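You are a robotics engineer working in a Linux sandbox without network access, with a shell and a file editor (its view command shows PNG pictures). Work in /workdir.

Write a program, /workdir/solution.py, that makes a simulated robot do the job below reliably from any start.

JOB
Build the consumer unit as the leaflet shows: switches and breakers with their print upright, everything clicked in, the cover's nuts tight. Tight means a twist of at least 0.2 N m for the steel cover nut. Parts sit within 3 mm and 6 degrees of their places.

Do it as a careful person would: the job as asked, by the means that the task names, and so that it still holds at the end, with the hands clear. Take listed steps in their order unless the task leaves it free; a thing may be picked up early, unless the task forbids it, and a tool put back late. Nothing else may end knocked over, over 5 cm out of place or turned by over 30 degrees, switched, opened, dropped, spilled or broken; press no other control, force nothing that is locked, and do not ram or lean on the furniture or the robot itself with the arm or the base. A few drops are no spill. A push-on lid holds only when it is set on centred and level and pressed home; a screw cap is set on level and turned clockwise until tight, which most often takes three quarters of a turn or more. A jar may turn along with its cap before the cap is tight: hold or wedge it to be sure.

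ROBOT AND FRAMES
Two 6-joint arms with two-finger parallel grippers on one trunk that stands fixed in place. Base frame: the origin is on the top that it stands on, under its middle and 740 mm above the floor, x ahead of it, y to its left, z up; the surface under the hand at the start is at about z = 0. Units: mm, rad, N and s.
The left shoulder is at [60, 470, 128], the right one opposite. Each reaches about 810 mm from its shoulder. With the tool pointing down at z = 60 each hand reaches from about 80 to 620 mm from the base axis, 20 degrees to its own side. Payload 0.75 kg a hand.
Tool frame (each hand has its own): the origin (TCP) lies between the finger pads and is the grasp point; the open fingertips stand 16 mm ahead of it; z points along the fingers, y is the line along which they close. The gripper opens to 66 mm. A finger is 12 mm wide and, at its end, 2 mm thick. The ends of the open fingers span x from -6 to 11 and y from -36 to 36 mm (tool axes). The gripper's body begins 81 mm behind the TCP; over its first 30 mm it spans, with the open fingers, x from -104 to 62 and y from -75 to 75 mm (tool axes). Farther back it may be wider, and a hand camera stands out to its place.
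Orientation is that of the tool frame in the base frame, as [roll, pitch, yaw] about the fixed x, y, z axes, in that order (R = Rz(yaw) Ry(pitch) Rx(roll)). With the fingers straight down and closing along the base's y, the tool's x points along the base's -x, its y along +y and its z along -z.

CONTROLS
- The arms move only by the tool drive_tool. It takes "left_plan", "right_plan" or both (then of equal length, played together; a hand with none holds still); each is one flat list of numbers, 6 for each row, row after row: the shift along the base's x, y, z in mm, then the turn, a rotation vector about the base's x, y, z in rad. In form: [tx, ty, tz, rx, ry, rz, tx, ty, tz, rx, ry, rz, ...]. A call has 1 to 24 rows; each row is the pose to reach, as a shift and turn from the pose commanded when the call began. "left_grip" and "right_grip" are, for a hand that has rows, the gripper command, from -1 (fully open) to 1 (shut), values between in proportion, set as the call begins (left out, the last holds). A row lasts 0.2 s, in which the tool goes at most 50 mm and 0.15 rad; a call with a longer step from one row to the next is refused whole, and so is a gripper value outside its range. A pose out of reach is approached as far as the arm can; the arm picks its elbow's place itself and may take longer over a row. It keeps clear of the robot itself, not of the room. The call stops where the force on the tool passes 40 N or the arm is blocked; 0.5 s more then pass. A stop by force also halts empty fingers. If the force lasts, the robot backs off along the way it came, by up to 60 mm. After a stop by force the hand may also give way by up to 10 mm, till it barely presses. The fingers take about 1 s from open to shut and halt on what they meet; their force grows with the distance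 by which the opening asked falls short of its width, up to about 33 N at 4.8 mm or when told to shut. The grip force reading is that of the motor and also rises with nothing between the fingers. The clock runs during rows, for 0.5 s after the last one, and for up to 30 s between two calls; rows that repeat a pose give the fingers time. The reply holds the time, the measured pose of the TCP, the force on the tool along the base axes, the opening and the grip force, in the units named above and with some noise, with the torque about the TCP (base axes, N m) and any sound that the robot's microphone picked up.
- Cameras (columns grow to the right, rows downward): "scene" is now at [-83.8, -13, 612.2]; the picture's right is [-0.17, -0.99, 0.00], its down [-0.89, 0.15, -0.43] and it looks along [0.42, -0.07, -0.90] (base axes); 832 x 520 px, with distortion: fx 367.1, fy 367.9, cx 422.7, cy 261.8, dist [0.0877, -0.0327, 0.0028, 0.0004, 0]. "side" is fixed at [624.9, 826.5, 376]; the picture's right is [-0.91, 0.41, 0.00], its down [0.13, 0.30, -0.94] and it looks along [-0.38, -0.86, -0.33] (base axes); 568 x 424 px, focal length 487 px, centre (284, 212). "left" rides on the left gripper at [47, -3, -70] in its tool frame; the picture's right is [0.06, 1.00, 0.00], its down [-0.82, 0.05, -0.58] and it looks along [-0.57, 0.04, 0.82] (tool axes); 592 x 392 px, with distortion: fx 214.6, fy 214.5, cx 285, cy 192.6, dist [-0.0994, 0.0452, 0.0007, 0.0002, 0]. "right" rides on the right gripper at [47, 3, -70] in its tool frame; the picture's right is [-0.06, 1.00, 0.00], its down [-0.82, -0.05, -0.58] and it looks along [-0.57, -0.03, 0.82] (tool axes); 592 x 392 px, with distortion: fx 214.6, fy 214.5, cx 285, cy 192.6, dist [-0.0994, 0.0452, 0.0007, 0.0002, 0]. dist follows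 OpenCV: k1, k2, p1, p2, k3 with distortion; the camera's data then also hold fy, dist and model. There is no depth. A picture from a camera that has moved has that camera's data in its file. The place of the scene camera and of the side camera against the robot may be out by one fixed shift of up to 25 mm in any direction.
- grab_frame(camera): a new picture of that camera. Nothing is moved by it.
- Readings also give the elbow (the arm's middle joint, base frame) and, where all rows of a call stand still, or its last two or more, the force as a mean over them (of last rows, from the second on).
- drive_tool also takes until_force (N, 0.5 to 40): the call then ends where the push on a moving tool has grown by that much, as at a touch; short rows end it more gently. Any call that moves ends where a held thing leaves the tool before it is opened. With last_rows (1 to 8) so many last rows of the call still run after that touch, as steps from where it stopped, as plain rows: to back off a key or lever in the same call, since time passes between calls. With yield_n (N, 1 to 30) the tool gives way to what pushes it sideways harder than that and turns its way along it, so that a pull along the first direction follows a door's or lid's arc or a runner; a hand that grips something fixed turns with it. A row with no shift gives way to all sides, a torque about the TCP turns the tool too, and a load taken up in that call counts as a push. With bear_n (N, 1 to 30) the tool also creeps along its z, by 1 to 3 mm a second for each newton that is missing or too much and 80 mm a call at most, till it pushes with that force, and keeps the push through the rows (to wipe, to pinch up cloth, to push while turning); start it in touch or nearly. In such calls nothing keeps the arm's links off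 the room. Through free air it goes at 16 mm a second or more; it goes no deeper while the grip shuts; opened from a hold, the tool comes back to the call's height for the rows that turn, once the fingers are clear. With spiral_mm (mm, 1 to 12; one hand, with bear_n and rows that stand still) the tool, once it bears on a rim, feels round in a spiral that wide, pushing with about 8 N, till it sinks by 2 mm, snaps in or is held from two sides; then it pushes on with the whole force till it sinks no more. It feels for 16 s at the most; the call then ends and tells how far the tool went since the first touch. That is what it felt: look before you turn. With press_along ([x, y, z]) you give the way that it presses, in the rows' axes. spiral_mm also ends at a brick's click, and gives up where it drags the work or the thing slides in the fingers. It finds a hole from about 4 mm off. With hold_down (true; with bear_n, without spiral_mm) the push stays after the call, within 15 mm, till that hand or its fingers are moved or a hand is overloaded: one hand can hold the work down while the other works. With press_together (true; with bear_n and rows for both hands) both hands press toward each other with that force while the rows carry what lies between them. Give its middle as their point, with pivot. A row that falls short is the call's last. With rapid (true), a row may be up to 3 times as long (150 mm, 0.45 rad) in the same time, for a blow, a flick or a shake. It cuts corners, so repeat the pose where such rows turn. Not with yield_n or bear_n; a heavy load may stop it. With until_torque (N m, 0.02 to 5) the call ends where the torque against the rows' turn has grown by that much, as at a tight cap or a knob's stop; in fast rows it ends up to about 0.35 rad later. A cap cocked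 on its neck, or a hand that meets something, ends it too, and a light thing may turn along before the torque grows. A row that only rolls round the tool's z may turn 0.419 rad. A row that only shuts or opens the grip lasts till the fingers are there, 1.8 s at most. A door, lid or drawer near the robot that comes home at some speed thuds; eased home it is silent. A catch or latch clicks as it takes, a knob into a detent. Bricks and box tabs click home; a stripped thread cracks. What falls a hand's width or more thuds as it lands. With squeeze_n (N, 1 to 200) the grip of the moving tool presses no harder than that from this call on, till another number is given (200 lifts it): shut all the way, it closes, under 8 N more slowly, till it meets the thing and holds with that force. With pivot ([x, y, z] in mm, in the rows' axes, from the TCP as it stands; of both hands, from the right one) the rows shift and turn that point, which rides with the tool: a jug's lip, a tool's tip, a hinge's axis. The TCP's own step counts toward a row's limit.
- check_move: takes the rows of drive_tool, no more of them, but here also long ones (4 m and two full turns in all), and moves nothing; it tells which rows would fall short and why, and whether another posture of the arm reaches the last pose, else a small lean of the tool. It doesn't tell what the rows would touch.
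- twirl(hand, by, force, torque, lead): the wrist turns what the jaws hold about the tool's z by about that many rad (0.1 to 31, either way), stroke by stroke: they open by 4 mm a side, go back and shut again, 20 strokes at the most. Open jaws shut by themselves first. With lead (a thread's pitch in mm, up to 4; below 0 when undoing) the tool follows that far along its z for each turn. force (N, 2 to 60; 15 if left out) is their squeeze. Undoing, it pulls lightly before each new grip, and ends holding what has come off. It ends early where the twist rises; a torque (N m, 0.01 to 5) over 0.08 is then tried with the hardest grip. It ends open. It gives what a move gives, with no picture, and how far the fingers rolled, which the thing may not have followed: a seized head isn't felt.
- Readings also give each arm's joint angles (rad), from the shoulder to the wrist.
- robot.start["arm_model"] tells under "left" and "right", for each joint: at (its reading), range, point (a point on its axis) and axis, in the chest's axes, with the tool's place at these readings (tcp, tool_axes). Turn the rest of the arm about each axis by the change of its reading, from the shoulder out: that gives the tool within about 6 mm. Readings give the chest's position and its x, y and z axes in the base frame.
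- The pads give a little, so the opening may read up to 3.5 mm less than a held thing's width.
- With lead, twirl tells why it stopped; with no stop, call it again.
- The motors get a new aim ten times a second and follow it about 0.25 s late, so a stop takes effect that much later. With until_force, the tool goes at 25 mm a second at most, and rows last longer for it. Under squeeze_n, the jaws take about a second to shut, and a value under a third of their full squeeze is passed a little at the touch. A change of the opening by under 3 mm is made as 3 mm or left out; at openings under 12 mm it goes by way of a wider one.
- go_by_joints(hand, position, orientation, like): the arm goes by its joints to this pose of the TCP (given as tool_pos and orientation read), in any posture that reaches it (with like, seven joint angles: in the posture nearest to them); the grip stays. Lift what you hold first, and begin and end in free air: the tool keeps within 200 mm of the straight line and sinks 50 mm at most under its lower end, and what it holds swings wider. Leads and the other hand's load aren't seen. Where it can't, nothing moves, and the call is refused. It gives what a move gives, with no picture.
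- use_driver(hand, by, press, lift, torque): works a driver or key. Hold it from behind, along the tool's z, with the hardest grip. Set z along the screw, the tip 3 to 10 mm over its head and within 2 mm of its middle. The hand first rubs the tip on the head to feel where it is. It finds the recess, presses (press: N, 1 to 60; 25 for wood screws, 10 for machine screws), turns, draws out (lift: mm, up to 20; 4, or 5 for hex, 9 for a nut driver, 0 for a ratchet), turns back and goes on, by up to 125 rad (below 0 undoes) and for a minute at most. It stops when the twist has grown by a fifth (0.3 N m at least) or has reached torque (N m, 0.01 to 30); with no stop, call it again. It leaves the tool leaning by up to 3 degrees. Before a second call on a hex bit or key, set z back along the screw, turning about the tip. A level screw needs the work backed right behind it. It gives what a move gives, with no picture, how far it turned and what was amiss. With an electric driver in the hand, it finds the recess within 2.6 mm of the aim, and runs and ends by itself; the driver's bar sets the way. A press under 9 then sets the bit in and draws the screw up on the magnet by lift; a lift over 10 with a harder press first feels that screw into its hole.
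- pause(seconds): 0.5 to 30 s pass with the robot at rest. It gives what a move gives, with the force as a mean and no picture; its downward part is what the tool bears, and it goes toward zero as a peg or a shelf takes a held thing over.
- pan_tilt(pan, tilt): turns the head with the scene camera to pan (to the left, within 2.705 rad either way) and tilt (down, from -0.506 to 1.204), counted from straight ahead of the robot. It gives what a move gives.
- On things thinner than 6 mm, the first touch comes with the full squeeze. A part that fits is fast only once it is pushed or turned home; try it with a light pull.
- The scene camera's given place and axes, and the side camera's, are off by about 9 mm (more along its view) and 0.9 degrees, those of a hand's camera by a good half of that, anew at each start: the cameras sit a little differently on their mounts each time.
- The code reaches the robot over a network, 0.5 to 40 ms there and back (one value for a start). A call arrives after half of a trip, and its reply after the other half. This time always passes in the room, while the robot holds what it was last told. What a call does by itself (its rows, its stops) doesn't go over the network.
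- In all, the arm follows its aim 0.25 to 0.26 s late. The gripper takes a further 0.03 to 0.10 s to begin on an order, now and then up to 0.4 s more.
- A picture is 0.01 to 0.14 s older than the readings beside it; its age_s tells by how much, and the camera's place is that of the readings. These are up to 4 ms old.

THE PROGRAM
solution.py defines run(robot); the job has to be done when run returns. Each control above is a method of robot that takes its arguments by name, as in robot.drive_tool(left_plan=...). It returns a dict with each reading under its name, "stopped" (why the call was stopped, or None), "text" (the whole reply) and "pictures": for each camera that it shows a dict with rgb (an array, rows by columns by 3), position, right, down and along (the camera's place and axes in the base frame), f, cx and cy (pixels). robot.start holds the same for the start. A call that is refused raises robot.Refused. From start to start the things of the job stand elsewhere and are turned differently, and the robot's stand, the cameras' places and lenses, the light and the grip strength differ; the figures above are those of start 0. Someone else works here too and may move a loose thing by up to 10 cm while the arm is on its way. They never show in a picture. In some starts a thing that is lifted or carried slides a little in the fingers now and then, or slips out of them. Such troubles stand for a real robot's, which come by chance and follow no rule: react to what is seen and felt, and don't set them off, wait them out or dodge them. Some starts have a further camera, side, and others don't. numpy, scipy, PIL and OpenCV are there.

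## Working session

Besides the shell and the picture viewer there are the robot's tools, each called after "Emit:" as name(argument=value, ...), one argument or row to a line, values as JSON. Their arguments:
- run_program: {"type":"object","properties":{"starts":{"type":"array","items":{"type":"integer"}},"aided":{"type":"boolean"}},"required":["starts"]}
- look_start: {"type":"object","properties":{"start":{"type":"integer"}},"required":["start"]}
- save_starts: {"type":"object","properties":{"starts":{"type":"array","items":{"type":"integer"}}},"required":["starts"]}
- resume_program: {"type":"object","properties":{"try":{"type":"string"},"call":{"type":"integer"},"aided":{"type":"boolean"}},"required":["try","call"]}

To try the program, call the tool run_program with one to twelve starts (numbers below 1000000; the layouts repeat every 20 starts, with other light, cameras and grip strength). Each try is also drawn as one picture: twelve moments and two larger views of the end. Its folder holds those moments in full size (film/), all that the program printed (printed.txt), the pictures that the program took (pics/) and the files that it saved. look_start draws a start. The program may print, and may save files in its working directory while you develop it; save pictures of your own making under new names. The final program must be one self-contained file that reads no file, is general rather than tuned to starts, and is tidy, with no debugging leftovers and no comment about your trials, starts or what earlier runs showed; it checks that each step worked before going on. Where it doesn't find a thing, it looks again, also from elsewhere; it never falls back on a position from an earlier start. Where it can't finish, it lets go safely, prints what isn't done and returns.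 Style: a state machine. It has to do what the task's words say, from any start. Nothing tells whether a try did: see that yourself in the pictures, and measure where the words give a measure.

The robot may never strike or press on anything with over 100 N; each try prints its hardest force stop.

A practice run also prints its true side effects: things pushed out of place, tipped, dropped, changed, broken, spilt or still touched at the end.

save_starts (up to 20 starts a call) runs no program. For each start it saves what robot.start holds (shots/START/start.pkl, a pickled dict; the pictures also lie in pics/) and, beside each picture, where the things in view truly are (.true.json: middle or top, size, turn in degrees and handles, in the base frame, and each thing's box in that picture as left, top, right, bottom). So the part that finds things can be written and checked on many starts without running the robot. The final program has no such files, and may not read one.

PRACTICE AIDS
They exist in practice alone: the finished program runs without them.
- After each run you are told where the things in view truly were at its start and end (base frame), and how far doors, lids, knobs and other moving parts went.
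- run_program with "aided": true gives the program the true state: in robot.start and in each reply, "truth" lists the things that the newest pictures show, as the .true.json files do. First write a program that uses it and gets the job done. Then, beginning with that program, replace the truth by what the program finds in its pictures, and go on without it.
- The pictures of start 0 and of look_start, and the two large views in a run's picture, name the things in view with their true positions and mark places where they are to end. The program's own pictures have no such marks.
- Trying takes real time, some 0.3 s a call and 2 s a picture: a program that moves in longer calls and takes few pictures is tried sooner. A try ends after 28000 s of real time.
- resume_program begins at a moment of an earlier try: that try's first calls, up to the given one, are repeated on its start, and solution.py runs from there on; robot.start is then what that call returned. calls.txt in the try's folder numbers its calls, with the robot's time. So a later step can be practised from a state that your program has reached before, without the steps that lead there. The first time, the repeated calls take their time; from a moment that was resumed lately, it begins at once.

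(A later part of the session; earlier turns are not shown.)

```bash
cd /workdir; cat > dev/seg.sh <<'E'
#!/bin/bash
# seg.sh run from to
awk -v a=$2 -v b=$3 '/^== /{split($0,x,"#"); split(x[2],y," "); n=y[1]+0} n>=a&&n<=b' /workdir/runs/$1/out.txt | grep -v '^== \(choose\|plan\|survey\)' | grep -v '^   cpu' | sed 's/; the commanded pose is now the measured one//; s/^   / /; s/\[ */[/g; s/  */ /g' | cut -c1-${4:-140}
E
chmod +x dev/seg.sh; dev/seg.sh 021_start32 44 246 | grep -v 'shut\|bear 0\|bear 4' | grep -v 'track #[0-9]* \(base\|blank\|busbar\|cover\)' | head -130
```

```text
 -> pick left grip z [0.0 0.0 -1.0] w 26.2 tilt 17 at [215.9 -131.2 32.2] tight 10.5 q [-80.0 56.0 38.0 13.0 75.0 8.0]
== pick #44 t70 nut
 track #48 nut m0.96 c0.93 n44 [2.7 -3.8 -6.6|1.6 5.2 0.6] 
 -> pick left grip z [-0.5 0.0 -0.9] w 26.2 tilt 34 at [214.3 -127.9 30.3] tight 7.3 q [-76.0 39.0 76.0 2.0 31.0 27.0]
== pick #48 t80 nut
 track #50 nut m0.82 c0.84 n40 [-2.0 5.4 -0.8|9.8 3.1 -0.3] 
 track #53 nut m0.89 c0.83 n76 [-0.1 1.0 2.4|3.3 -1.3 -0.2] 
 align [3.7 -2.0 3.6|-2.9 -1.1 1.6] -> [0.5 -0.4 0.5|-1.0 -1.1 -0.0] 1 nudges
 track #56 nut m0.93 c0.77 n80 [0.7 1.1 0.4|1.6 -0.7 0.3] 
 align [1.1 1.8 -2.1|-1.2 -0.6 0.8] -> [0.8 -0.1 0.1|-0.3 -0.3 0.1] 1 nudges
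 track #60 nut m0.96 c0.88 n63 [1.0 0.3 0.6|0.3 -1.6 -0.4] 
 -> set_down left grip z [-0.5 -0.0 -0.8] w 26.2 tilt 32 at [274.8 151.5 28.4] tight 1.7 q [-69.0 9.0 127.0 50.0 34.0 -94.0]
== set_down #60 t98 nut
 track #62 nut m0.99 c0.95 n66 [0.3 -0.0 0.1|0.1 0.2 0.4] 
 align [-0.3 -0.7 0.0|-0.0 -0.2 0.2] -> [-0.3 -0.7 0.0|-0.0 -0.2 0.2] 0 nudges
 lower [-0.9 -0.2 2.0|0.2 0.3 0.4] read [-1.4 1.5 7.8]
 LOST #68 nut m0.75 c0.82 n39 [0.0 0.0 0.0|0.0 0.0 0.0] 
== inspect #68 t116 nut
 NOT FOUND again #71 nut 20 [280.9 149.9 14.6] 
 NOT FOUND again #71 nut 130 [280.9 149.9 14.6] 
== inspect #71 t120 nut
 adopt #74 nut m0.96 c0.95 n52 [424.8 -158.1 14.4] 
 -> pick right grip z [-0.5 0.0 -0.9] w 26.2 tilt 30 at [426.1 -167.7 26.8] tight 2.6 q [28.0 26.0 99.0 38.0 50.0 86.0]
== pick #74 t127 nut
 track #76 nut m0.99 c0.79 n45 [-1.0 -6.1 -0.2|-0.3 1.0 -0.5] 
 track #79 nut m1.00 c0.90 n81 [1.6 -0.0 3.2|0.1 0.1 -1.1] 
 align [0.3 -0.5 3.5|0.6 -0.1 -1.1] -> [0.3 -0.5 3.5|0.6 -0.1 -1.1] 0 nudges
 track #81 nut m1.00 c0.92 n91 [0.2 0.1 0.8|-0.0 -0.1 0.4] 
 align [-1.3 -1.1 -2.3|-0.0 0.0 0.3] -> [-0.4 1.0 -0.0|-0.6 0.6 -0.1] 3 nudges
 track #87 nut m0.98 c0.89 n69 [-1.1 0.1 1.3|-0.0 4.3 0.2] 
 -> set_down right grip z [-0.4 0.0 -0.9] w 26.2 tilt 26 at [273.1 143.3 26.5] tight 2.0 q [75.0 53.0 48.0 -15.0 57.0 -144.0]
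== set_down #87 t144 nut
 track #90 nut m0.86 c0.81 n59 [-0.1 0.3 -0.3|0.7 -0.6 0.5] 
 align [-3.4 -2.0 9.4|-0.5 1.0 0.4] -> [-2.5 -1.6 9.1|-0.5 1.6 1.1] 3 nudges
 lower [-1.4 -0.4 17.3|-0.4 0.6 0.1] read [-2.5 -10.8 3.8]
Setback: the nut does not come down
== recover #96 t166 nut
 -> set_down right grip z [-0.5 -0.0 -0.9] w 26.2 tilt 27 at [274.8 141.5 26.7] tight 2.1 q [72.0 50.0 54.0 -7.0 50.0 -164.0]
== set_down #98 t167 nut
 track #100 nut m0.89 c0.84 n62 [0.1 0.2 -0.5|0.9 -0.1 0.0] 
 align [-3.4 -1.3 8.4|-0.0 0.7 0.2] -> [-2.9 -1.3 8.5|-0.2 1.1 -0.2] 3 nudges
 lower [-2.5 -1.2 16.5|-0.1 0.9 0.1] read [-1.1 -4.5 6.9]
Setback: the nut does not come down
== recover #106 t178 nut
 adopt #111 nut m0.97 c0.83 n23 [286.2 153.3 14.6] 
 -> set_down right grip z [-0.5 -0.0 -0.9] w 26.2 tilt 27 at [132.5 185.4 18.2] tight 2.3 q [80.0 56.0 44.0 15.0 56.0 151.0]
== set_down #111 t190 nut
 track #114 nut m0.84 c0.70 n59 [0.2 -0.2 -1.0|-0.1 1.2 0.0] 
 align [3.1 -0.2 -7.1|-0.5 -0.9 0.3] -> [-1.2 -1.0 4.3|-0.2 0.1 1.5] 3 nudges
 lower [2.3 0.9 0.8|-0.1 -0.5 -0.2] read [-1.4 -8.5 -0.9]
 track #123 nut m0.96 c0.69 n39 [-0.6 -0.4 -3.0|-0.1 0.6 -2.1] 
 -> pick left grip z [0.0 0.0 -1.0] w 26.2 tilt 0 at [131.2 193.0 21.4] tight 5.3 q [-76.0 2.0 132.0 -0.0 47.0 58.0]
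== pick #123 t212 nut
 track #127 nut m0.93 c0.73 n48 [2.4 -0.5 -3.1|-1.1 -0.3 -0.1] 
 track #130 nut m0.83 c0.80 n79 [0.7 -2.2 1.3|0.7 0.5 2.3] 
 align [0.8 2.5 1.4|0.4 -0.4 2.4] -> [0.4 -0.0 -0.9|0.5 -0.1 0.4] 1 nudges
 track #133 nut m0.86 c0.76 n87 [-0.0 -0.1 0.6|0.1 -0.3 0.4] 
 align [0.1 0.7 -1.8|0.2 0.3 0.6] -> [0.2 0.3 -0.6|0.3 0.4 -0.1] 1 nudges
 track #137 nut m0.96 c0.80 n74 [-0.3 0.0 0.5|1.4 0.7 -0.4] 
 -> seat left grip z [0.0 -0.0 -1.0] w 26.2 tilt 1 at [417.6 181.7 96.9] tight 4.6 q [-39.0 24.0 82.0 0.0 75.0 111.0]
== seat #137 t237 nut
 track #139 nut m0.96 c0.94 n69 [-0.0 -0.0 0.0|-0.1 0.5 -0.7] 
== insert #140 t242 nut
 track #141 nut m0.89 c0.92 n66 [0.0 0.0 0.0|0.1 0.0 -0.1] 
 align [-2.0 -1.6 1.5|-0.1 0.1 -0.2] -> [0.2 0.4 -0.4|0.2 -0.4 0.3] 2 nudges
 lower [-1.2 -0.8 10.2|0.1 0.2 0.2] read [0.7 -0.3 11.0]
 track #148 nut m0.86 c0.93 n60 [0.0 -0.0 -0.2|-0.1 0.6 -0.2] 
 is_in True [-1.4 0.3 7.6|0.8 0.7 0.0] 
== tighten #148 t250 nut
 roll 2.78 -> 2.78 twist 0.10 pos [417.0 183.2 105.0] f [-3.1 3.3 3.1] w 24.1
 roll 2.78 -> 2.77 twist 0.11 pos [416.5 183.6 105.5] f [2.8 -3.5 5.5] w 24.8
 roll 2.78 -> 2.77 twist 0.12 pos [417.5 183.1 105.0] f [2.9 -3.3 1.5] w 24.1
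 roll 2.78 -> 2.76 twist 0.11 pos [417.4 183.1 104.6] f [0.2 -1.3 2.6] w 24.8
 roll 2.78 -> 2.76 twist 0.14 pos [417.1 183.4 104.2] f [-2.0 1.3 0.6] w 24.1
 roll 2.78 -> 2.77 twist 0.11 pos [416.7 183.2 103.1] f [-1.4 0.9 2.2] w 24.8
 roll 2.78 -> 2.77 twist 0.09 pos [416.7 183.5 102.6] f [0.0 -0.5 2.6] w 24.5
 !! #206 drive_tool stopped in row 6 (left hand): the held thing left the tool []
 roll 2.78 -> 2.26 twist -0.08 pos [424.8 188.3 103.2] f [-0.4 0.6 -0.6] w 0.0
 roll 2.32 -> 2.31 twist 0.09 pos [425.3 187.1 103.2] f [3.7 -3.0 1.0] w 0.0
 roll 2.37 -> 2.36 twist 0.07 pos [424.7 188.4 103.4] f [-2.2 2.0 0.3] w 0.0
 roll 2.41 -> 2.40 twist 0.03 pos [425.0 187.4 103.3] f [2.1 -2.0 0.5] w 0.0
 roll 2.47 -> 2.47 twist 0.07 pos [424.8 186.9 103.4] f [0.2 -0.2 -0.8] w 0.0
 roll 2.52 -> 2.50 twist 0.11 pos [425.0 187.3 103.3] f [0.7 -0.7 -0.6] w 0.0
 roll 2.56 -> 2.55 twist 0.08 pos [424.9 187.6 104.1] f [-3.9 3.2 -0.2] w 0.0
 roll 2.61 -> 2.60 twist 0.09 pos [425.0 187.2 104.2] f [-2.2 0.9 0.0] w 0.0
 roll 2.65 -> 2.65 twist 0.11 pos [424.7 186.5 104.0] f [-4.5 3.5 -1.8] w 0.0
 roll 2.70 -> 2.69 twist 0.08 pos [424.8 186.5 104.3] f [-4.7 3.9 -1.2] w 0.0
 roll 2.75 -> 2.75 twist 0.12 pos [424.7 186.4 104.3] f [-4.9 3.5 -2.2] w 0.0
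== release #221 t354 nut
Setback: the nut does not get tight
== recover #223 t357 nut
== inspect #226 t362 nut
 adopt #229 nut m0.93 c0.92 n55 [408.1 184.9 83.1] 
 track #229 yellow b m0.95 c0.90 n146 [2.0 4.4 -1.7|0.4 -0.6 -1.1] err[0.7 -1.4 -0.1] tilt 1/0
 -> pick left grip z [0.0 0.0 -1.0] w 26.2 tilt 3 at [410.4 183.9 99.6] tight 6.4 q [-41.0 22.0 85.0 3.0 74.0 -6.0]
== pick #229 t367 nut
 track #231 nut m0.95 c0.97 n72 [2.5 -1.5 0.4|3.1 -1.5 -1.2] 
 track #234 nut m0.96 c0.98 n78 [0.2 0.4 0.4|0.6 -0.2 -0.7] 
 align [-0.7 -0.7 -0.6|-0.8 -0.2 -0.6] -> [-0.7 -0.7 -0.6|-0.8 -0.2 -0.6] 0 nudges
 track #236 nut m0.95 c0.98 n79 [0.1 0.0 0.3|0.2 -0.1 -0.8] 
 align [-0.7 -0.3 -2.8|-0.4 -0.3 -0.9] -> [-0.3 -0.8 -0.5|-0.2 -0.3 -0.0] 1 nudges
 is_in True [-1.6 -0.2 2.8|-1.3 0.8 0.0] 
== tighten #238 t377 nut
 !! #240 drive_tool stopped in row 2 (left hand): the torque grew by the amount asked []
 roll 2.78 -> 0.07 twist -0.32 pos [410.2 185.2 100.5] f [-2.2 1.8 0.1] w 24.5
 roll 0.13 -> 0.10 twist 0.54 pos [410.2 185.1 100.6] f [-1.1 0.2 0.2] w 24.5
== release #241 t379 nut
== check #243 t382 nut
 track #244 nut m1.00 c0.98 n51 [0.1 -0.8 0.9|4.2 -1.5 -0.4] 
 BUILT nut [-0.5 0.4 0.9|-4.0 -1.9 -0.4] 
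== inspect #245 t382 nut
 adopt #249 nut m0.86 c0.92 n51 [285.7 150.7 14.5] 
```

```bash
cd /workdir; cat src/c1_gripper.py; grep -n "LOOKS\|MATERIAL" src/b_solids.py | head; sed -n 1,60p src/b_solids.py
```

```text
# ---------------------------------------------------------------- the gripper, in its tool frame

TIP = np.array([2.5, 0.0, 16.0])
OPEN = 66.0
SIDES = (-1, 1)


def finger_solids(opening):
    """Both fingers: two struts each that meet in the tip, and the root behind them."""
    apex = [(0.8, 0.1, 16), (0.8, 1.0, 16), (0.8, 1.85, -1.5), (0.8, 7.9, -1.5)]
    struts = [apex + [(7.6, 0.1, 16), (7.6, 1.0, 16), (17.35, 5.3, -36), (17.65, 24.5, -36),
                      (7.8, 5.3, -36), (7.8, 24.5, -36)],
              apex + [(-2.6, 0.1, 16), (-2.6, 1.0, 16), (-21.3, 5.2, -36), (-21.3, 20.8, -36),
                      (-10.8, 5.2, -36), (-10.8, 20.8, -36)]]
    roots = [[(x, y, z) for y in (5.3, 26.5) for x, z in outline] for outline in (
        ((7.8, -36), (17.5, -36), (24.5, -43), (27, -51), (25, -59), (18, -62)),
        ((-10.8, -36), (-21.3, -36), (-27, -52), (-25, -60), (-18, -62)),
        ((-20, -57), (20, -57), (-20, -78), (20, -78)))]
    return [((np.array(corners) + (0, opening / 2, 0)) * (1, side, 1), 'robot')
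            for side in (1, -1) for corners in struts + roots]


@functools.lru_cache(maxsize=None)
def finger_shape(opening):
    return Shape(finger_solids(opening), pitch=0.7, lowest=-31)


def fingers(opening):
    return finger_shape(round(opening * 2) / 2)


# The rail, the motor, the blind housing and the camera.
HAND_BODY = [box((-30, 20), (-76, 76), (-108, -76), 'robot'), box((-38, 22), (-25, 25), (-200, -105), 'robot'),
             box((-106, -36), (-23, 23), (-140, -86), 'robot'), box((20, 64), (-17, 17), (-102, -64), 'robot')]
HAND_SHAPE = Shape(HAND_BODY, pitch=10)
UPPER_ARM_SHAPE = Shape([box((-45, 100), (-60, 60), (-40, 335), 'robot')], pitch=20)
FOREARM_SHAPE = Shape([box((-40, FOREARM + 35), (-42, 42), (-32, 32), 'robot')], pitch=20)


def finger_section(back):
    """A finger's extent in x, and outward from its tip's inner face, that far behind its tip."""
    return ((max(-2.6 - 0.36 * back, -27), 7.6 + 0.19 * back + 9 * (back > 55)),
            (min(0.1 * back, 5.3), min(1 + 0.42 * back, 26.5)))


@functools.lru_cache(maxsize=None)
def hand_beads(opening):
    """Spheres, as rows of x, y, z and radius, that stand for the hand where it must keep clear of things."""
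    beads = []
    for back, side in itertools.product((0, 5, 11, 18, 26, 35, 45, 56, 68), SIDES):
        (x0, x1), (y0, y1), r = *finger_section(back), 0.07 * back
        beads += [(x, side * (opening / 2 + y), TIP[2] - back, r)
                  for x in np.linspace(x0 + r, x1 - r, 3) for y in (y0 + r, y1 - r)]
    for corners, _ in HAND_BODY:
        counts = np.round(np.ptp(corners, axis=0) / 24).astype(int)
        cell = np.ptp(corners, axis=0) / counts
        beads += [(*(corners.min(0) + cell * (np.array(i) + 0.5)), norm(cell) / 2) for i in np.ndindex(*counts)]
    return np.array(beads)


def hand_blocks(opening):
    """Boxes that stand for the hand where it is in the other hand's way."""
    solids = list(HAND_BODY)
    for (near, far), side in itertools.product(itertools.pairwise((0, 7, 15, 25, 38, 54, 94)), SIDES):
        x, y = finger_section(far)
        solids.append(box(x, (side * opening / 2, side * (opening / 2 + y[1])), (TIP[2] - near, TIP[2] - far), 'robot'))
    return blocks_of(solids)
7:MATERIALS = {
24:MATERIAL = {name: i for i, name in enumerate(MATERIALS)}
25:LOOKS = np.array(list(MATERIALS.values()), np.float32)
90:            paint += [MATERIAL[material]] * len(own)
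95:                face_rows += [(*p, *normal, MATERIAL[material])


# ---------------------------------------------------------------- solid models

# A material's look under white light: the logs of red and of blue over green, how far these may
# stray, the range of its brightest channel, and how telling it is.
MATERIALS = {
    'white': (0.00, 0.00, 0.05, 80, 300, 1),
    'grey': (-0.02, 0.04, 0.045, 50, 200, 1),
    'rail': (0.01, 0.00, 0.05, 60, 185, 1),
    'black': (0.00, 0.03, 0.055, 0, 75, 1.5),
    'steel': (0.05, -0.03, 0.08, 30, 300, 1.5),
    'brass': (0.16, -0.52, 0.18, 45, 300, 1.5),
    'copper': (0.45, -0.35, 0.17, 40, 300, 1.5),
    'orange': (0.62, -0.52, 0.15, 55, 300, 2),
    'red': (0.95, -0.10, 0.22, 50, 300, 3),
    'yellow': (0.15, -1.10, 0.26, 105, 300, 3),
    'green': (-0.68, -0.45, 0.19, 35, 240, 2),
    'blue': (-0.40, 0.55, 0.12, 55, 300, 2),
    'mat': (-0.17, 0.21, 0.05, 35, 185, 0),
    'wood': (0.15, -0.33, 0.09, 50, 300, 0),
    'robot': (0.00, 0.00, 0.12, 0, 135, 0),
}
MATERIAL = {name: i for i, name in enumerate(MATERIALS)}
LOOKS = np.array(list(MATERIALS.values()), np.float32)
NOTHING = -1


def box(x, y, z, material):
    return np.array(list(itertools.product(x, y, z)), float), material


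def slab(x, profile, material):
    """A convex profile in y and z, drawn out along x."""
    return np.array([(a, y, z) for a in x for y, z in profile], float), material


def lathe(x, y, profile, material, sides=20):
    """A convex profile of radius and z, turned about the upright through x, y."""
    angles = np.arange(sides) * 2 * pi / sides
    wider = 1 + (pi / sides) ** 2 / 3
    return np.array([(x + r * wider * math.cos(a), y + r * wider * math.sin(a), z)
                     for r, z in profile for a in angles]), material


def ring(x, y, profile, material, sides=16):
    angles = np.arange(sides + 1) * 2 * pi / sides
    wider = 1 + (pi / sides) ** 2 / 3
    return [(np.array([(x + r * wider * math.cos(a), y + r * wider * math.sin(a), z)
                       for r, z in profile for a in angles[i:i + 2]]), material) for i in range(sides)]


def blocks_of(solids):
    """The lowest and highest corner of each solid that is more than a coat of paint."""
    return np.array([(corners.min(0), corners.max(0)) for corners, _ in solids if np.ptp(corners, axis=0).min() > 1.5])


def facets(corners):
    """The planes, the edges and the triangles of a convex solid."""
    hull = ConvexHull(corners)
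```

```bash
cd /workdir; cat src/h_plan.py
```

```text
# ---------------------------------------------------------------- planning the grips

# Corners of the hand that come nearest to the ground, and where the hands meet to pass a part over.
HAND_CORNERS = np.vstack([corners for corners, _ in HAND_BODY])
MEETING_POINTS = np.array([(290, 0, 170), (230, 0, 200), (330, 0, 230)])
Move = collections.namedtuple('Move', 'action arm grip station taker', defaults=[None])


def strain(side, tools, floor):
    """What poses of the tool cost the arm, with no regard to things in the way; infinite if it can't take them."""
    cost = np.full(tools.shape[:-2], np.inf)
    lowest = (tools[..., 2, :3] @ HAND_CORNERS.T).min(-1) + tools[..., 2, 3]
    likely = (tools[..., 2, 2] < 0.1) & (lowest > floor)
    q = joints_for(side, tools[likely])
    tilt, room = np.arccos(np.clip(-tools[likely][:, 2, 2], -1, 1)), leeway(q)
    cost[likely] = np.where(room > 0, 1 + 0.5 * tilt ** 2 + 5 * np.maximum(0, 1.1 - q[:, 2]) ** 2
                            + 8 * np.maximum(0, 0.25 - room) ** 2 + 2 * (tilt > 1.1) * (lowest[likely] < 70), np.inf)
    return cost


def reach_in(kind, tool):
    """How far the fingertips of a grip reach past the part's nearest edge between them."""
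    points = apply(inverse(tool), kind.beads)
    return TIP[2] - points[np.abs(points[:, 0] - TIP[0]) < 16, 2].min()


def free_spots(scene, room, kind):
    """Flat and roomy spots, to the left, in the middle and to the right, where a part can be set down."""
    spots = np.mgrid[130:420:15, -360:361:15].reshape(2, -1).T
    around = turns(np.arange(12) * pi / 6, 2)[:, :2, 0] * (0.85 * kind.shape.radius + 6)
    spots = spots[np.ptp(scene.ground(spots[:, None] + around), axis=1) == 0]
    beads = np.pad(spots, ((0, 0), (0, 1)), constant_values=20)[:, None] + 0.0
    gaps = Room(lambda points: -np.inf, room.obstacles).clearance(beads, np.array([kind.shape.radius + 25]))
    spots, gaps = spots[gaps > -15], gaps[gaps > -15]
    return [spots[(norm(spots - aim, axis=1) - 2.5 * gaps).argmin()]
            for aim in ((210, 0), (250, 190), (250, -190)) if len(spots)]


class Planner:
    """Finds the cheapest chain of picks, set-downs and hand-overs that brings a part to a seat, or to any free spot.

    Its graph joins holds (an arm with a grip) to the poses at which they can take or leave the part,
    and these to places, which gather the poses that look the same: the goal, where the part is now, and
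    others. Edges are checked for collisions only once they lie on the cheapest path; least is the gap
    that they must leave. After setbacks, chance has a say in the costs, so that other ways are tried.
    """

    def __init__(self, scene, arms, thing, seat, least, setbacks):
        self.arms, self.kind, self.room = arms, thing.kind, Room.of(scene, thing)
        self.seats, self.least, self.checked = seat is not None, least, {}
        kind, holder = thing.kind, next((arm for arm in arms if arm.held is thing), None)
        self.grips = list(kind.grips) + ([holder.actual_grip()] if holder else [])
        self.spare = np.array([9] * len(kind.grips) + [3] * bool(holder))
        self.holds = list(itertools.product(arms, self.grips))
        usable = np.array([not holder or grip is not self.grips[-1] or arm is holder for arm, grip in self.holds])
        places = [(0, scene.base.pose @ seat)] if self.seats else []
        places += [] if holder else [(1, self.levelled(thing))]
        stances = itertools.product(free_spots(scene, self.room, kind), kind.stances[~kind.rare])
        places += [((i + 2) * self.seats, kind.resting(R, spot, scene.ground(spot))) for i, (spot, R) in enumerate(stances)]
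        self.place = np.repeat([number for number, _ in places], len(kind.same))
        self.poses = np.array([T @ same for _, T in places for same in kind.same]).reshape(-1, 4, 4)
        self.goal = len(self.holds) + len(self.poses)
        self.start = (arms.index(holder) + 1) * len(self.grips) - 1 if holder else self.goal + 1

        cost = self.strains(self.poses, scene.ground(self.poses[:, :3, 3]))
        cost[~usable] = np.inf
        if self.seats:
            cost[:, self.place == 0] += [[self.seating(grip, same) for same in kind.same] for _, grip in self.holds]
        hold, at = np.nonzero(np.isfinite(cost))
        weight = cost[hold, at]
        for i in np.flatnonzero((self.place[at] == 1) | (hold == self.start)):
            arm, grip = self.holds[hold[i]]
            weight[i] += 0.1 * norm(joints_for(arm.side, self.poses[at[i]] @ grip.tool) - arm.q)
        edges = [(hold, len(self.holds) + at, weight)] + ([self.hand_overs(usable)] if kind in BARS else [])
        rows, columns, weights = map(np.concatenate, zip(*edges))
        weights += np.random.default_rng(setbacks).random(len(weights)) * min(setbacks, 3) * 0.6
        self.graph = csr_matrix((np.append(weights, np.full(len(self.poses), 0.01)), (
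            np.append(rows, np.arange(len(self.holds), self.goal)), np.append(columns, self.goal + self.place))),
            shape=(self.goal + len(places) + 2,) * 2)

    def seating(self, grip, same):
        """What a grip costs at the seat; more if the hand leans over the modules that are in already."""
        return grip.seating * (4 if self.kind in MODULES and (same @ grip.tool)[0, 2] > 0 else 1)

    @staticmethod
    def levelled(thing):
        """A thing's pose; a round one is turned about its axis till its y is level."""
        T = thing.pose
        return T @ pose(rot_z(math.atan2(T[2, 1], T[2, 0]))) if thing.kind.round else T

    def strains(self, poses, ground):
        tools = poses @ np.array([grip.tool for grip in self.grips])[:, None]
        return np.vstack([strain(arm.side, tools, ground + self.spare[:, None]) for arm in self.arms])

    def hand_overs(self, usable):
        """The edges between holds of the two arms that can meet in the air, each at an own part of the bar."""
        self.meetings = np.array([pose(R, MEETING_POINTS[i % 3]) for i, R in enumerate(
            Rotation.random(450, np.random.default_rng(3)).as_matrix())])
        self.meeting_cost = self.strains(self.meetings, 70)
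        self.meeting_cost[~usable] = np.inf
        left, right = np.split(self.meeting_cost, 2)
        along = np.array([apply(grip.tool, TIP)[0] for grip in self.grips])
        cost = np.where(np.abs(along[:, None] - along) > 20, (left[:, None] + right).min(2), np.inf)
        a, b = np.nonzero(np.isfinite(cost))
        return a, b + len(self.grips), cost[a, b] + 0.5

    def check(self, a, b):
        """The stations that an edge stands for, and what they add to its cost."""
        arm, grip = self.holds[a]
        if b >= len(self.holds):
            at = b - len(self.holds)
            least = self.least - 2 * (self.seats and self.place[at] == 0)
            station = Station(self.room, arm.side, self.kind, self.poses[at], grip, least)
            return {a: station}, station.cost
        for i in np.argsort(self.meeting_cost[a] + self.meeting_cost[b])[:3]:
            stations = {}
            for own, other in ((a, b), (b, a)):
                (arm, grip), (partner, its_grip) = self.holds[own], self.holds[other]
                posture = Posture(partner.side, joints_for(partner.side, self.meetings[i] @ its_grip.tool))
                stations[own] = Station(self.room.with_arm(posture, its_grip.width), arm.side, self.kind,
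                                        self.meetings[i], grip, 4.0, lifts=False)
            if np.isfinite(cost := stations[a].cost + stations[b].cost):
                return stations, cost
        return None, np.inf

    def chain(self):
        """The nodes of the cheapest path that is free of collisions, or None."""
        for _ in range(400):
            cost, before = dijkstra(self.graph, directed=False, indices=self.goal, return_predecessors=True)
            if cost[self.start] > 100:
                return None
            nodes = [self.start]
            while nodes[-1] != self.goal:
                nodes.append(before[nodes[-1]])
            fresh = [edge for edge in map(tuple, map(sorted, itertools.pairwise(nodes)))
                     if edge[0] < len(self.holds) and edge not in self.checked]
            if not fresh:
                return nodes
            for edge in fresh:
                self.checked[edge], extra = self.check(*edge)
                self.graph[edge] += min(extra, 1000)
                if np.isinf(extra):
                    break
            else:
                if len(self.checked) > 40:
                    return nodes
        return None

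    def next_move(self):
        nodes = self.chain()
        if nodes is None:
            return None
        if self.start >= len(self.holds):
            hold, action = nodes[2], 'pick'
            return Move(action, *self.holds[hold], self.checked[hold, nodes[1]][hold])
        stations = self.checked[tuple(sorted(nodes[:2]))]
        if nodes[1] < len(self.holds):
            return Move('hand_over', *self.holds[self.start], stations[self.start],
                        Move('pick', *self.holds[nodes[1]], stations[nodes[1]]))
        action = 'seat' if self.seats and self.place[nodes[1] - len(self.holds)] == 0 else 'set_down'
        return Move(action, *self.holds[self.start], stations[self.start])
```

```bash
cd /workdir; dev/seg.sh 021_start34 185 240 | grep -v 'bear 0\|bear 4' | head -70; echo ------33; dev/seg.sh 021_start33 71 205 | grep -v 'shut\|bear 0\|bear 4' | head -90
```

```text
 -> seat left grip z [-0.2 0.0 -1.0] w 26.2 tilt 12 at [401.6 107.1 102.5] tight 9.8 q [-42.0 27.0 77.0 -11.0 72.0 -115.0]
== seat #194 t334 nut
 track #196 nut m0.86 c0.97 n53 [0.3 0.1 -1.1|0.5 -1.3 0.5] 
 track #196 base m0.97 c0.92 n152 [-0.3 -1.0 1.3|0.4 0.0 0.3] err[-1.5 1.0 0.4] tilt 0/0
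== insert #197 t339 nut
 track #198 nut m0.89 c0.96 n52 [0.3 0.2 -0.1|0.9 -1.2 0.7] 
 track #198 base m0.97 c0.89 n157 [-0.2 0.5 0.1|0.1 0.1 0.1] err[-1.4 1.0 0.4] tilt 0/0
 align [1.1 0.3 -1.1|1.3 -1.4 0.2] -> [0.6 0.7 2.0|0.2 -1.1 -3.6] 1 nudges
 track #200 nut m0.91 c0.96 n53 [-0.0 0.0 0.1|0.3 -0.1 0.1] 
 track #200 base m0.96 c0.90 n155 [0.1 -0.4 0.2|-0.0 0.0 -0.1] err[-1.5 1.0 0.4] tilt 0/0
 align [0.7 0.5 1.8|0.5 -1.2 -3.5] -> [0.7 0.5 1.8|0.5 -1.2 -3.5] 0 nudges
 lower [-2.5 -1.0 13.5|-0.6 0.7 0.1] read [-5.8 4.7 5.3]
 track #205 nut m0.92 c0.96 n54 [-0.2 0.1 0.7|0.4 -0.5 0.6] 
 track #205 base m0.97 c0.89 n161 [-0.2 0.5 0.0|0.1 0.0 0.1] err[-1.5 1.0 0.4] tilt 0/0
 is_in True [3.0 -0.0 11.6|0.0 -0.3 0.0] 
== tighten #205 t348 nut
 roll 2.78 -> 2.78 twist 0.10 pos [398.0 104.7 114.2] f [1.6 -2.4 5.4] w 24.5
 shut 0.0
== release #213 t360 nut
Setback: the nut does not get tight
== recover #215 t364 nut
 track #217 base m0.97 c0.96 n222 [-0.0 -0.1 0.0|0.0 0.0 -0.0] err[-1.6 1.1 0.5] tilt 0/0
 track #217 grommet m0.76 c0.63 n12 [0.1 0.1 -0.1|-0.1 -0.1 0.0] err[-6.4 -0.1 3.1] tilt 91/0
== inspect #217 t368 nut
 adopt #220 nut m0.93 c0.99 n53 [396.7 89.1 82.9] 
 track #220 base m0.89 c0.96 n187 [-0.6 -0.3 0.6|-0.3 0.5 0.3] err[-1.4 0.8 0.5] tilt 0/0
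 track #220 yellow b m0.99 c0.96 n216 [0.6 -0.1 -0.9|0.0 -0.6 -0.3] err[-3.8 1.2 -0.0] tilt 0/0
 -> pick left grip z [0.0 0.0 -1.0] w 26.2 tilt 4 at [398.3 89.7 97.8] tight 5.5 q [-47.0 33.0 66.0 -4.0 82.0 -93.0]
== pick #220 t374 nut
 track #222 nut m0.96 c0.96 n60 [-1.0 -2.3 0.9|0.1 -0.2 0.0] 
 track #225 nut m0.97 c0.97 n81 [0.3 0.1 1.7|-0.7 0.4 -1.2] 
 align [-1.6 1.1 3.5|0.6 0.5 -1.4] -> [-1.6 1.1 3.5|0.6 0.5 -1.4] 0 nudges
 track #227 nut m0.97 c0.98 n80 [0.0 0.1 0.4|0.2 0.0 -0.0] 
 align [-1.4 0.4 -3.2|-0.1 0.2 -0.1] -> [0.2 0.0 -0.5|0.2 0.7 -0.1] 2 nudges
 shut 24.5
 is_in False [18.7 -4.9 1.8|-3.3 -2.1 0.0] 
 track #232 nut m0.96 c0.95 n59 [-0.3 0.1 -0.2|0.2 1.8 -1.1] 
== give_up #232 t387 nut
== set_down #232 t387 nut
 track #234 nut m0.89 c0.93 n52 [-2.9 -0.0 -2.5|0.4 7.5 0.6] 
== set_down #234 t389 nut
 track #236 nut m0.91 c0.98 n58 [1.8 0.1 1.0|0.7 -7.0 -0.0] 
== set_down #236 t392 nut
 track #238 nut m0.90 c0.94 n54 [-2.3 -0.0 -1.4|0.1 7.1 0.3] 
 lower [-1.4 0.7 5.7|0.2 -0.1 0.0] read [-0.2 -0.5 10.3]
Not done: nut, nut, grommet, grommet, busbar, earth bar, neutral bar, main switch, trip switch, yellow breaker, yellow breaker, blue breaker
SKIP nut
------33
 -> seat left grip z [0.0 -0.0 -1.0] w 26.2 tilt 2 at [411.9 37.4 96.7] tight 4.9 q [-51.0 45.0 46.0 1.0 88.0 98.0]
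== seat #78 t127 nut
 track #80 nut m0.78 c0.87 n41 [-0.0 -0.0 -0.2|-1.0 -0.5 0.7] 
 track #80 base m0.92 c0.98 n132 [1.2 -2.6 1.0|-0.3 -0.6 -0.4] err[1.3 -3.2 -0.5] tilt 0/0
== insert #81 t134 nut
 track #82 nut m0.79 c0.87 n41 [-0.2 -0.2 -1.0|-1.8 -1.4 1.5] 
 track #82 base m0.93 c0.98 n129 [-0.4 -0.1 -0.1|-0.1 -0.0 0.0] err[1.3 -3.0 -0.5] tilt 0/0
 align [-1.8 -0.9 4.0|-1.9 -1.4 1.6] -> [-0.0 0.4 -0.8|-0.8 -1.7 -0.1] 6 nudges
 track #89 nut m0.81 c0.88 n45 [0.0 0.0 0.5|0.0 0.8 0.9] 
 track #89 base m0.94 c0.98 n121 [0.0 0.1 -0.1|0.1 0.0 -0.0] err[1.3 -3.0 -0.5] tilt 0/0
 align [-0.0 0.6 -0.3|-0.8 -0.8 0.8] -> [-0.0 0.6 -0.3|-0.8 -0.8 0.8] 0 nudges
 lower [-1.4 0.7 9.8|-0.5 -0.1 -0.3] read [-6.8 7.0 9.4]
 track #95 nut m0.78 c0.91 n43 [0.3 0.2 1.2|1.9 0.9 1.7] 
 track #95 base m0.93 c0.99 n118 [0.1 -0.0 0.2|0.1 0.0 -0.0] err[1.3 -3.1 -0.5] tilt 0/0
 is_in True [-0.4 -1.4 8.2|-1.4 0.7 0.0] 
== tighten #95 t150 nut
 roll 2.78 -> 2.77 twist 0.16 pos [411.0 37.9 104.3] f [4.3 -3.4 6.8] w 24.4
 roll 2.78 -> 2.77 twist 0.13 pos [411.6 37.5 101.4] f [-2.2 2.6 1.6] w 24.7
 roll 2.78 -> 2.77 twist 0.12 pos [412.9 36.9 103.9] f [-0.5 0.7 2.8] w 24.2
 roll 2.78 -> 2.77 twist 0.14 pos [412.4 37.1 100.9] f [-2.7 2.4 0.2] w 24.2
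 roll 2.78 -> 2.77 twist 0.10 pos [412.1 37.3 98.4] f [-5.2 6.7 0.1] w 25.0
 roll 2.78 -> 2.76 twist 0.10 pos [411.9 37.4 97.6] f [3.5 -5.5 5.5] w 24.2
 roll 2.78 -> 2.77 twist 0.11 pos [411.0 37.9 94.5] f [8.1 -10.1 9.1] w 24.7
 !! #153 drive_tool stopped in row 7 (left hand): the held thing left the tool []
 roll 2.78 -> 2.54 twist -0.07 pos [421.2 43.4 95.3] f [-4.8 4.6 -2.5] w 0.0
 roll 2.60 -> 2.58 twist 0.10 pos [421.5 42.7 95.5] f [5.1 -6.7 2.3] w 0.0
 roll 2.65 -> 2.63 twist 0.11 pos [422.4 42.8 92.6] f [11.7 -13.6 4.1] w 0.0
 roll 2.69 -> 2.67 twist 0.12 pos [422.1 44.5 93.9] f [-5.5 6.7 -4.0] w 0.0
 roll 2.73 -> 2.72 twist 0.07 pos [422.1 44.5 94.0] f [-2.0 2.3 -1.9] w 0.0
 roll 2.78 -> 2.77 twist 0.10 pos [421.1 43.8 96.3] f [-8.8 12.5 -2.5] w 0.0
 roll 2.83 -> 2.81 twist 0.09 pos [421.5 43.0 96.1] f [3.8 -4.2 1.8] w 0.0
 roll 2.87 -> 2.86 twist 0.12 pos [421.7 42.7 96.1] f [4.2 -4.9 1.9] w 0.0
 roll 2.92 -> 2.90 twist 0.08 pos [421.0 43.2 96.4] f [0.4 -0.8 1.6] w 0.0
 roll 2.97 -> 2.95 twist 0.10 pos [421.1 42.9 96.0] f [-3.2 2.9 -0.7] w 0.0
 roll 3.01 -> 2.99 twist 0.12 pos [420.6 43.3 96.6] f [-9.2 9.8 -3.3] w 0.0
== release #169 t262 nut
Setback: the left arm can not go there
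== recover #170 t264 nut
 track #171 base m0.95 c0.96 n204 [-2.5 -2.5 -0.1|-0.1 -0.1 1.7] err[4.1 -7.1 -0.5] tilt 0/0
== inspect #171 t264 nut
 adopt #177 nut m0.89 c0.94 n45 [402.7 41.8 83.6] 
 track #177 yellow b m0.94 c0.99 n71 [0.2 -1.8 0.0|0.0 -0.1 0.3] err[3.8 -3.7 0.1] tilt 0/0
 -> pick left grip z [0.0 0.0 -1.0] w 26.2 tilt 2 at [404.2 42.0 99.6] tight 7.5 q [-50.0 44.0 46.0 -2.0 90.0 4.0]
== pick #177 t277 nut
 track #180 nut m0.93 c0.94 n55 [-0.3 3.1 -1.6|0.8 -0.2 0.2] 
 track #183 nut m0.93 c0.96 n65 [-0.3 -0.1 0.3|-0.9 -0.4 0.6] 
 align [1.9 -0.4 3.8|1.1 0.1 0.7] -> [1.9 -0.4 3.8|1.1 0.1 0.7] 0 nudges
 track #185 nut m0.94 c0.96 n73 [0.3 0.0 0.2|-0.3 0.1 -0.3] 
 align [-1.3 0.2 -3.2|0.4 -0.0 -0.0] -> [-0.6 0.3 0.7|0.4 0.3 0.0] 1 nudges
 is_in False [-4.5 -4.6 2.8|-2.4 -0.4 0.0] 
 track #189 nut m0.87 c0.96 n51 [0.5 -0.1 -0.2|-2.3 -4.5 0.5] 
 -> seat left grip z [-0.1 0.0 -1.0] w 26.2 tilt 5 at [406.1 37.5 96.0] tight 4.1 q [-52.0 40.0 54.0 2.0 82.0 -54.0]
== seat #189 t295 nut
 !! #190 drive_tool stopped in row 4 (left hand): the force on the tool passed its limit at 40 N (the readings are from after the stop) []
Setback: the left arm stopped: stopped in row 4 (left hand): the force on the tool passed its limit at 40 N (the readings are from after the
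== recover #190 t297 nut
 !! #193 drive_tool stopped in row 6 (left hand): the force on the tool passed its limit at 40 N (the readings are from after the stop) []
Setback: the left arm stopped: stopped in row 6 (left hand): the force on the tool passed its limit at 40 N (the readings are from after the
== recover #193 t300 nut
 !! #196 drive_tool stopped in row 4 (left hand): the force on the tool passed its limit at 40 N (the readings are from after the stop) []
Setback: the left arm stopped: stopped in row 4 (left hand): the force on the tool passed its limit at 40 N (the readings are from after the
== recover #196 t303 nut
 !! #199 drive_tool stopped in row 5 (left hand): the force on the tool passed its limit at 40 N (the readings are from after the stop) []
Setback: the left arm stopped: stopped in row 5 (left hand): the force on the tool passed its limit at 40 N (the readings are from after the
== recover #199 t306 nut
 !! #202 drive_tool stopped in row 4 (left hand): the held thing left the tool []
Setback: the left arm stopped: stopped in row 4 (left hand): the held thing left the tool
== recover #202 t309 nut
 LOST #206 base m0.36 c0.60 n83 [0.0 0.0 0.0|0.0 0.0 0.0] err[-11.8 -161.2 -0.5] tilt 0/0
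 adopt #206 base m0.97 c0.96 n194 [429.1 70.4 51.5] err[5.1 -5.6 -0.5] tilt 0/0
 adopt #206 nut m0.99 c0.96 n14 [469.7 238.4 22.2] 
```

```bash
cd /workdir; grep -n "^== \(insert\|press\|lift\|release\)" runs/021_start37/out.txt | head -20; dev/seg.sh 021_start37 82 150 | grep -v 'shut' | sed -n '/== seat/,$p' | head -75
```

```text
49:== insert  #26 t48 busbar
60:== press  #37 t59 busbar
63:== release  #39 t61 busbar
98:== insert  #79 t131 earth bar
106:== press  #84 t135 earth bar
112:== lift  #88 t141 earth bar
113:== insert  #89 t142 earth bar
121:== lift  #99 t151 earth bar
122:== insert  #100 t153 earth bar
136:== lift  #124 t174 earth bar
164:== insert  #153 t226 earth bar
172:== press  #163 t236 earth bar
177:== release  #166 t240 earth bar
213:== insert  #208 t306 neutral bar
221:== press  #214 t313 neutral bar
225:== release  #216 t316 neutral bar
== seat #150 t217 earth bar
 track #152 earth ba m0.88 c0.77 n262 [-0.0 -0.1 0.2|-0.1 0.1 0.2] err[2.3 0.4 0.6] tilt 1/1
 track #152 base m0.90 c0.79 n411 [1.1 -1.3 -1.0|-0.4 -0.0 0.2] err[2.8 0.7 -0.4] tilt 0/0
```

```bash
cd /workdir; sed -n 94,140p runs/021_start37/out.txt | cut -c1-190 | sed 's/  */ /g'; sed -n 168,180p runs/021_start37/out.txt | cut -c1-190| sed 's/  */ /g'; echo ---36; grep -n -A12 "^== insert" runs/021_start36/out.txt | tail -14 | cut -c1-190| sed 's/  */ /g'; grep -A8 "^== press" runs/021_start36/out.txt | tail -10 | cut -c1-190| sed 's/  */ /g'
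```

```text
 -> seat left grip z [-0.5 -0.0 -0.9] w 12 tilt 31 at [481.5 -35.5 35.9] tight 4.9 q [ -44.0 56.0 41.0 -24.0 61.0 -128.0]
== seat #74 t113 earth bar
 track #78 earth ba m0.88 c0.78 n312 [-0.0 0.1 0.0|0.3 0.2 0.3] err[5.1 2.8 0.4] tilt 1/1
 track #78 base m0.92 c0.92 n361 [-1.0 -0.7 0.2|-0.6 -1.2 0.1] err[ 1.9 1.3 -0.4] tilt 0/0
== insert #79 t131 earth bar
 track #80 earth ba m0.89 c0.77 n323 [0.0 0.0 0.2|0.2 -0.1 0.1] err[3.3 1.9 0.2] tilt 0/0
 track #80 base m0.88 c0.91 n320 [0.1 -0.2 0.4|-0.1 0.0 0.0] err[ 2.0 1.1 -0.4] tilt 0/0
 align [-2.2 2.4 2.7|0.2 0.1 -0.4] -> [0.8 0.3 -1.0|-0.1 -0.7 -0.0] 1 nudges
 lower [0.3 0.1 2.9|-0.2 0.1 -0.2] read [-3.6 3.2 2.4]
 track #84 earth ba m0.77 c0.78 n285 [-0.0 -0.0 0.1|0.2 -0.1 -0.3] err[ 3.6 1.4 -0.6] tilt 0/0
 track #84 base m0.86 c0.92 n320 [-0.2 0.1 -0.1|0.0 0.0 -0.0] err[ 2.0 1.2 -0.4] tilt 0/0
 is_in True [-0.1 -0.2 0.5|0.0 -0.0 -0.4] TRUE in base [54.0 55.0 5.3] tilt 0 yaw -90.0 base [422.0, 9.0, 52.0] -90.0
== press #84 t135 earth bar
 bear 20 read [ 9.4 -10.8 17.8] |23| moved [-0.1 0.3 -0.5] 
 bear 30 read [-1.1 -2.7 23.3] |23| moved [ 0.0 0.0 -0.1] 
 !! #87 drive_tool stopped in row 3 (left hand): the force on the tool passed its limit at 42 N (the readings are from after the stop); the commanded pose is now the measured one []
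 bear 41 read [-2.5 1.8 0.2] |3| moved [ 0.3 -0.3 0.7] stopped in row 3 (left hand): the force on the tool passed its limit at 42 N (the readings are from after the stop); the commanded
 bear 2 read [-2.2 1.5 -0.1] |3| moved [ 0.0 -0.0 0.4] 
== lift #88 t141 earth bar
== insert #89 t142 earth bar
 track #90 earth ba m0.86 c0.77 n311 [0.0 -0.0 0.2|-0.4 0.1 0.1] err[ 3.5 1.9 -0.8] tilt 1/2
 track #90 base m0.87 c0.92 n325 [0.2 -0.0 -0.0|-0.1 0.0 0.0] err[ 3.1 1.1 -0.4] tilt 0/0
 align [-1.9 -4.7 11.2|-1.1 0.4 0.0] -> [-2.0 -2.9 10.5|-0.9 0.5 -0.2] 6 nudges
 lower [-1.6 -2.1 23.3|-0.6 0.4 0.0] read [ 4.5 -3.5 0.5]
 track #99 earth ba m0.87 c0.77 n313 [-0.0 0.0 0.0|-0.1 -0.1 0.1] err[ 3.1 2.2 -0.2] tilt 1/1
 track #99 base m0.88 c0.94 n328 [-0.1 0.1 -0.0|-0.0 0.0 -0.0] err[ 3.2 1.1 -0.4] tilt 0/0
 is_in False [1.0 1.3 20.9|0.7 -0.3 0.1] TRUE in base [56.0 58.0 25.4] tilt 1 yaw -90.0 base [421.0, 9.0, 52.0] -90.0
== lift #99 t151 earth bar
== insert #100 t153 earth bar
 track #101 earth ba m0.87 c0.78 n298 [0.0 -0.1 -0.0|-0.4 -0.1 -0.0] err[ 3.4 2.2 -0.5] tilt 2/2
 track #101 base m0.90 c0.91 n366 [0.2 -0.0 -0.1|0.0 -0.1 0.0] err[ 3.2 1.1 -0.4] tilt 0/0
 align [-2.0 -5.8 29.3|-2.1 0.7 0.5] -> [-1.3 -1.8 15.1|-1.4 0.5 -0.1] 6 nudges
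 track #108 earth ba m0.86 c0.77 n312 [-0.0 -0.0 0.1|-0.1 0.2 0.0] err[3.6 2.0 0.4] tilt 2/2
 track #108 base m0.90 c0.93 n341 [-0.2 0.1 0.3|-0.1 0.0 -0.1] err[ 3.3 1.1 -0.4] tilt 0/0
 align [-1.4 -1.7 15.0|-1.5 0.8 -0.0] -> [-2.9 -3.6 14.7|-1.7 0.8 0.1] 6 nudges
 track #115 earth ba m0.86 c0.77 n310 [0.0 -0.1 0.0|-0.5 -0.0 -0.0] err[ 3.4 2.4 -0.0] tilt 2/2
 track #115 base m0.90 c0.92 n335 [-0.1 -0.2 -0.1|-0.0 0.0 0.0] err[ 3.2 1.1 -0.4] tilt 0/0
 align [-3.0 -3.9 14.9|-2.2 0.8 0.0] -> [-1.0 -1.8 9.9|-1.4 -0.1 0.3] 6 nudges
 lower [-3.3 -0.1 27.0|-1.0 0.6 -0.1] read [-9.7 8.2 -0.3]
 track #124 earth ba m0.89 c0.77 n315 [0.0 -0.0 0.0|-0.1 -0.2 0.1] err[ 2.9 1.9 -0.5] tilt 1/1
 track #124 base m0.90 c0.91 n333 [0.1 -0.1 -0.1|-0.0 -0.0 0.0] err[ 3.2 1.1 -0.4] tilt 0/0
 is_in False [4.2 0.3 24.6|1.1 -0.4 -0.1] TRUE in base [59.0 57.0 29.4] tilt 1 yaw -90.0 base [421.0, 9.0, 52.0] -90.0
== lift #124 t174 earth bar
Setback: the earth bar does not go into its seat
== recover #125 t176 earth bar
 shut 10.8
== survey #126 t177 
 lower [0.2 0.1 4.9|0.1 0.3 0.1] read [-8.8 -8.9 5.8]
 track #163 earth ba m0.84 c0.79 n258 [-0.0 0.0 -0.1|0.1 -0.0 -0.0] err[2.9 1.1 1.3] tilt 0/1
 track #163 base m0.83 c0.81 n391 [0.1 0.0 -0.0|0.0 0.0 -0.0] err[ 2.6 0.7 -0.4] tilt 0/0
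 is_in True [-0.7 0.8 2.4|0.2 0.2 0.1] TRUE in base [54.0 57.0 5.3] tilt 1 yaw 90.0 base [421.0, 9.0, 52.0] -90.0
== press #163 t236 earth bar
 bear 20 read [10.6 9.6 20.4] |25| moved [-0.7 -0.5 -0.7] 
 !! #165 drive_tool ['heard: snap']
 bear 28 read [ 1.4 1.7 22.1] |22| moved [-0.1 0.0 -1.2] 
 bear 2 read [11.1 9.3 7.1] |16| moved [-0.0 0.1 0.1] 
== release #166 t240 earth bar
== check #168 t244 earth bar
 track #169 base m0.87 c0.87 n379 [-0.5 0.3 0.2|-0.0 0.1 -0.1] err[ 2.8 0.9 -0.4] tilt 0/0
 track #169 earth ba m0.86 c0.76 n180 [-0.4 -0.1 0.1|-0.1 -0.8 0.2] err[2.2 2.2 0.0] tilt 1/0
---36
--
142:== insert #109 t175 neutral bar
143- track #110 neutral m0.88 c0.75 n245 [-0.3 0.1 0.4|0.1 0.8 -0.1] err[ 1.6 -2.6 2.2] tilt 1/2
144- track #110 base m0.91 c0.78 n454 [-0.5 -0.9 0.6|0.3 -0.1 0.2] err[ 1.7 -2.1 0.1] tilt 0/0
145- align [-0.4 -0.2 0.5|0.6 0.5 -0.1] -> [-0.4 -0.2 0.5|0.6 0.5 -0.1] 0 nudges
146- lower [-0.3 -0.5 4.6|-0.2 0.2 0.0] read [-7.9 8.2 3.3]
147- track #114 neutral m0.81 c0.75 n231 [0.1 -0.1 -0.0|-0.1 -0.2 -0.1] err[ 2.4 -2.8 0.7] tilt 0/2
148- track #114 base m0.91 c0.79 n450 [-0.2 0.1 -0.2|0.1 0.1 0.1] err[ 1.7 -2.0 0.1] tilt 0/0
149- is_in True [0.5 0.6 2.1|0.2 0.0 -0.1] TRUE in base [-55.0 56.0 6.3] tilt 2 yaw -91.0 base [396.0, -42.0, 52.0] -91.0
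150-== press #114 t180 neutral bar
151- bear 20 read [ 8.6 -9.3 18.5] |22| moved [-0.7 0.8 -1.1] 
152- bear 30 read [ 9.0 -10.2 24.8] |28| moved [-0.2 0.3 -0.1] 
153- !! #117 drive_tool stopped in row 3 (left hand): the force on the tool passed its limit at 40 N (the readings are from after the stop); the commanded pose is now the measured one ['he
154- bear 39 read [ 3.8 -5.0 2.7] |7| moved [ 0.7 -0.4 -1.1] stopped in row 3 (left hand): the force on the tool passed its limit at 40 N (the readings are from after the stop); the comma
--
== press #114 t180 neutral bar
 bear 20 read [ 8.6 -9.3 18.5] |22| moved [-0.7 0.8 -1.1] 
 bear 30 read [ 9.0 -10.2 24.8] |28| moved [-0.2 0.3 -0.1] 
 !! #117 drive_tool stopped in row 3 (left hand): the force on the tool passed its limit at 40 N (the readings are from after the stop); the commanded pose is now the measured one ['heard:
 bear 39 read [ 3.8 -5.0 2.7] |7| moved [ 0.7 -0.4 -1.1] stopped in row 3 (left hand): the force on the tool passed its limit at 40 N (the readings are from after the stop); the commanded
 bear 2 read [ 7.4 -7.6 0.2] |11| moved [-0.4 0.3 -0.0] 
== release #118 t185 neutral bar
== check #120 t188 neutral bar
 track #121 base m0.93 c0.86 n456 [0.2 -0.2 0.2|-0.2 -0.0 0.1] err[ 1.9 -2.2 0.1] tilt 0/0
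```

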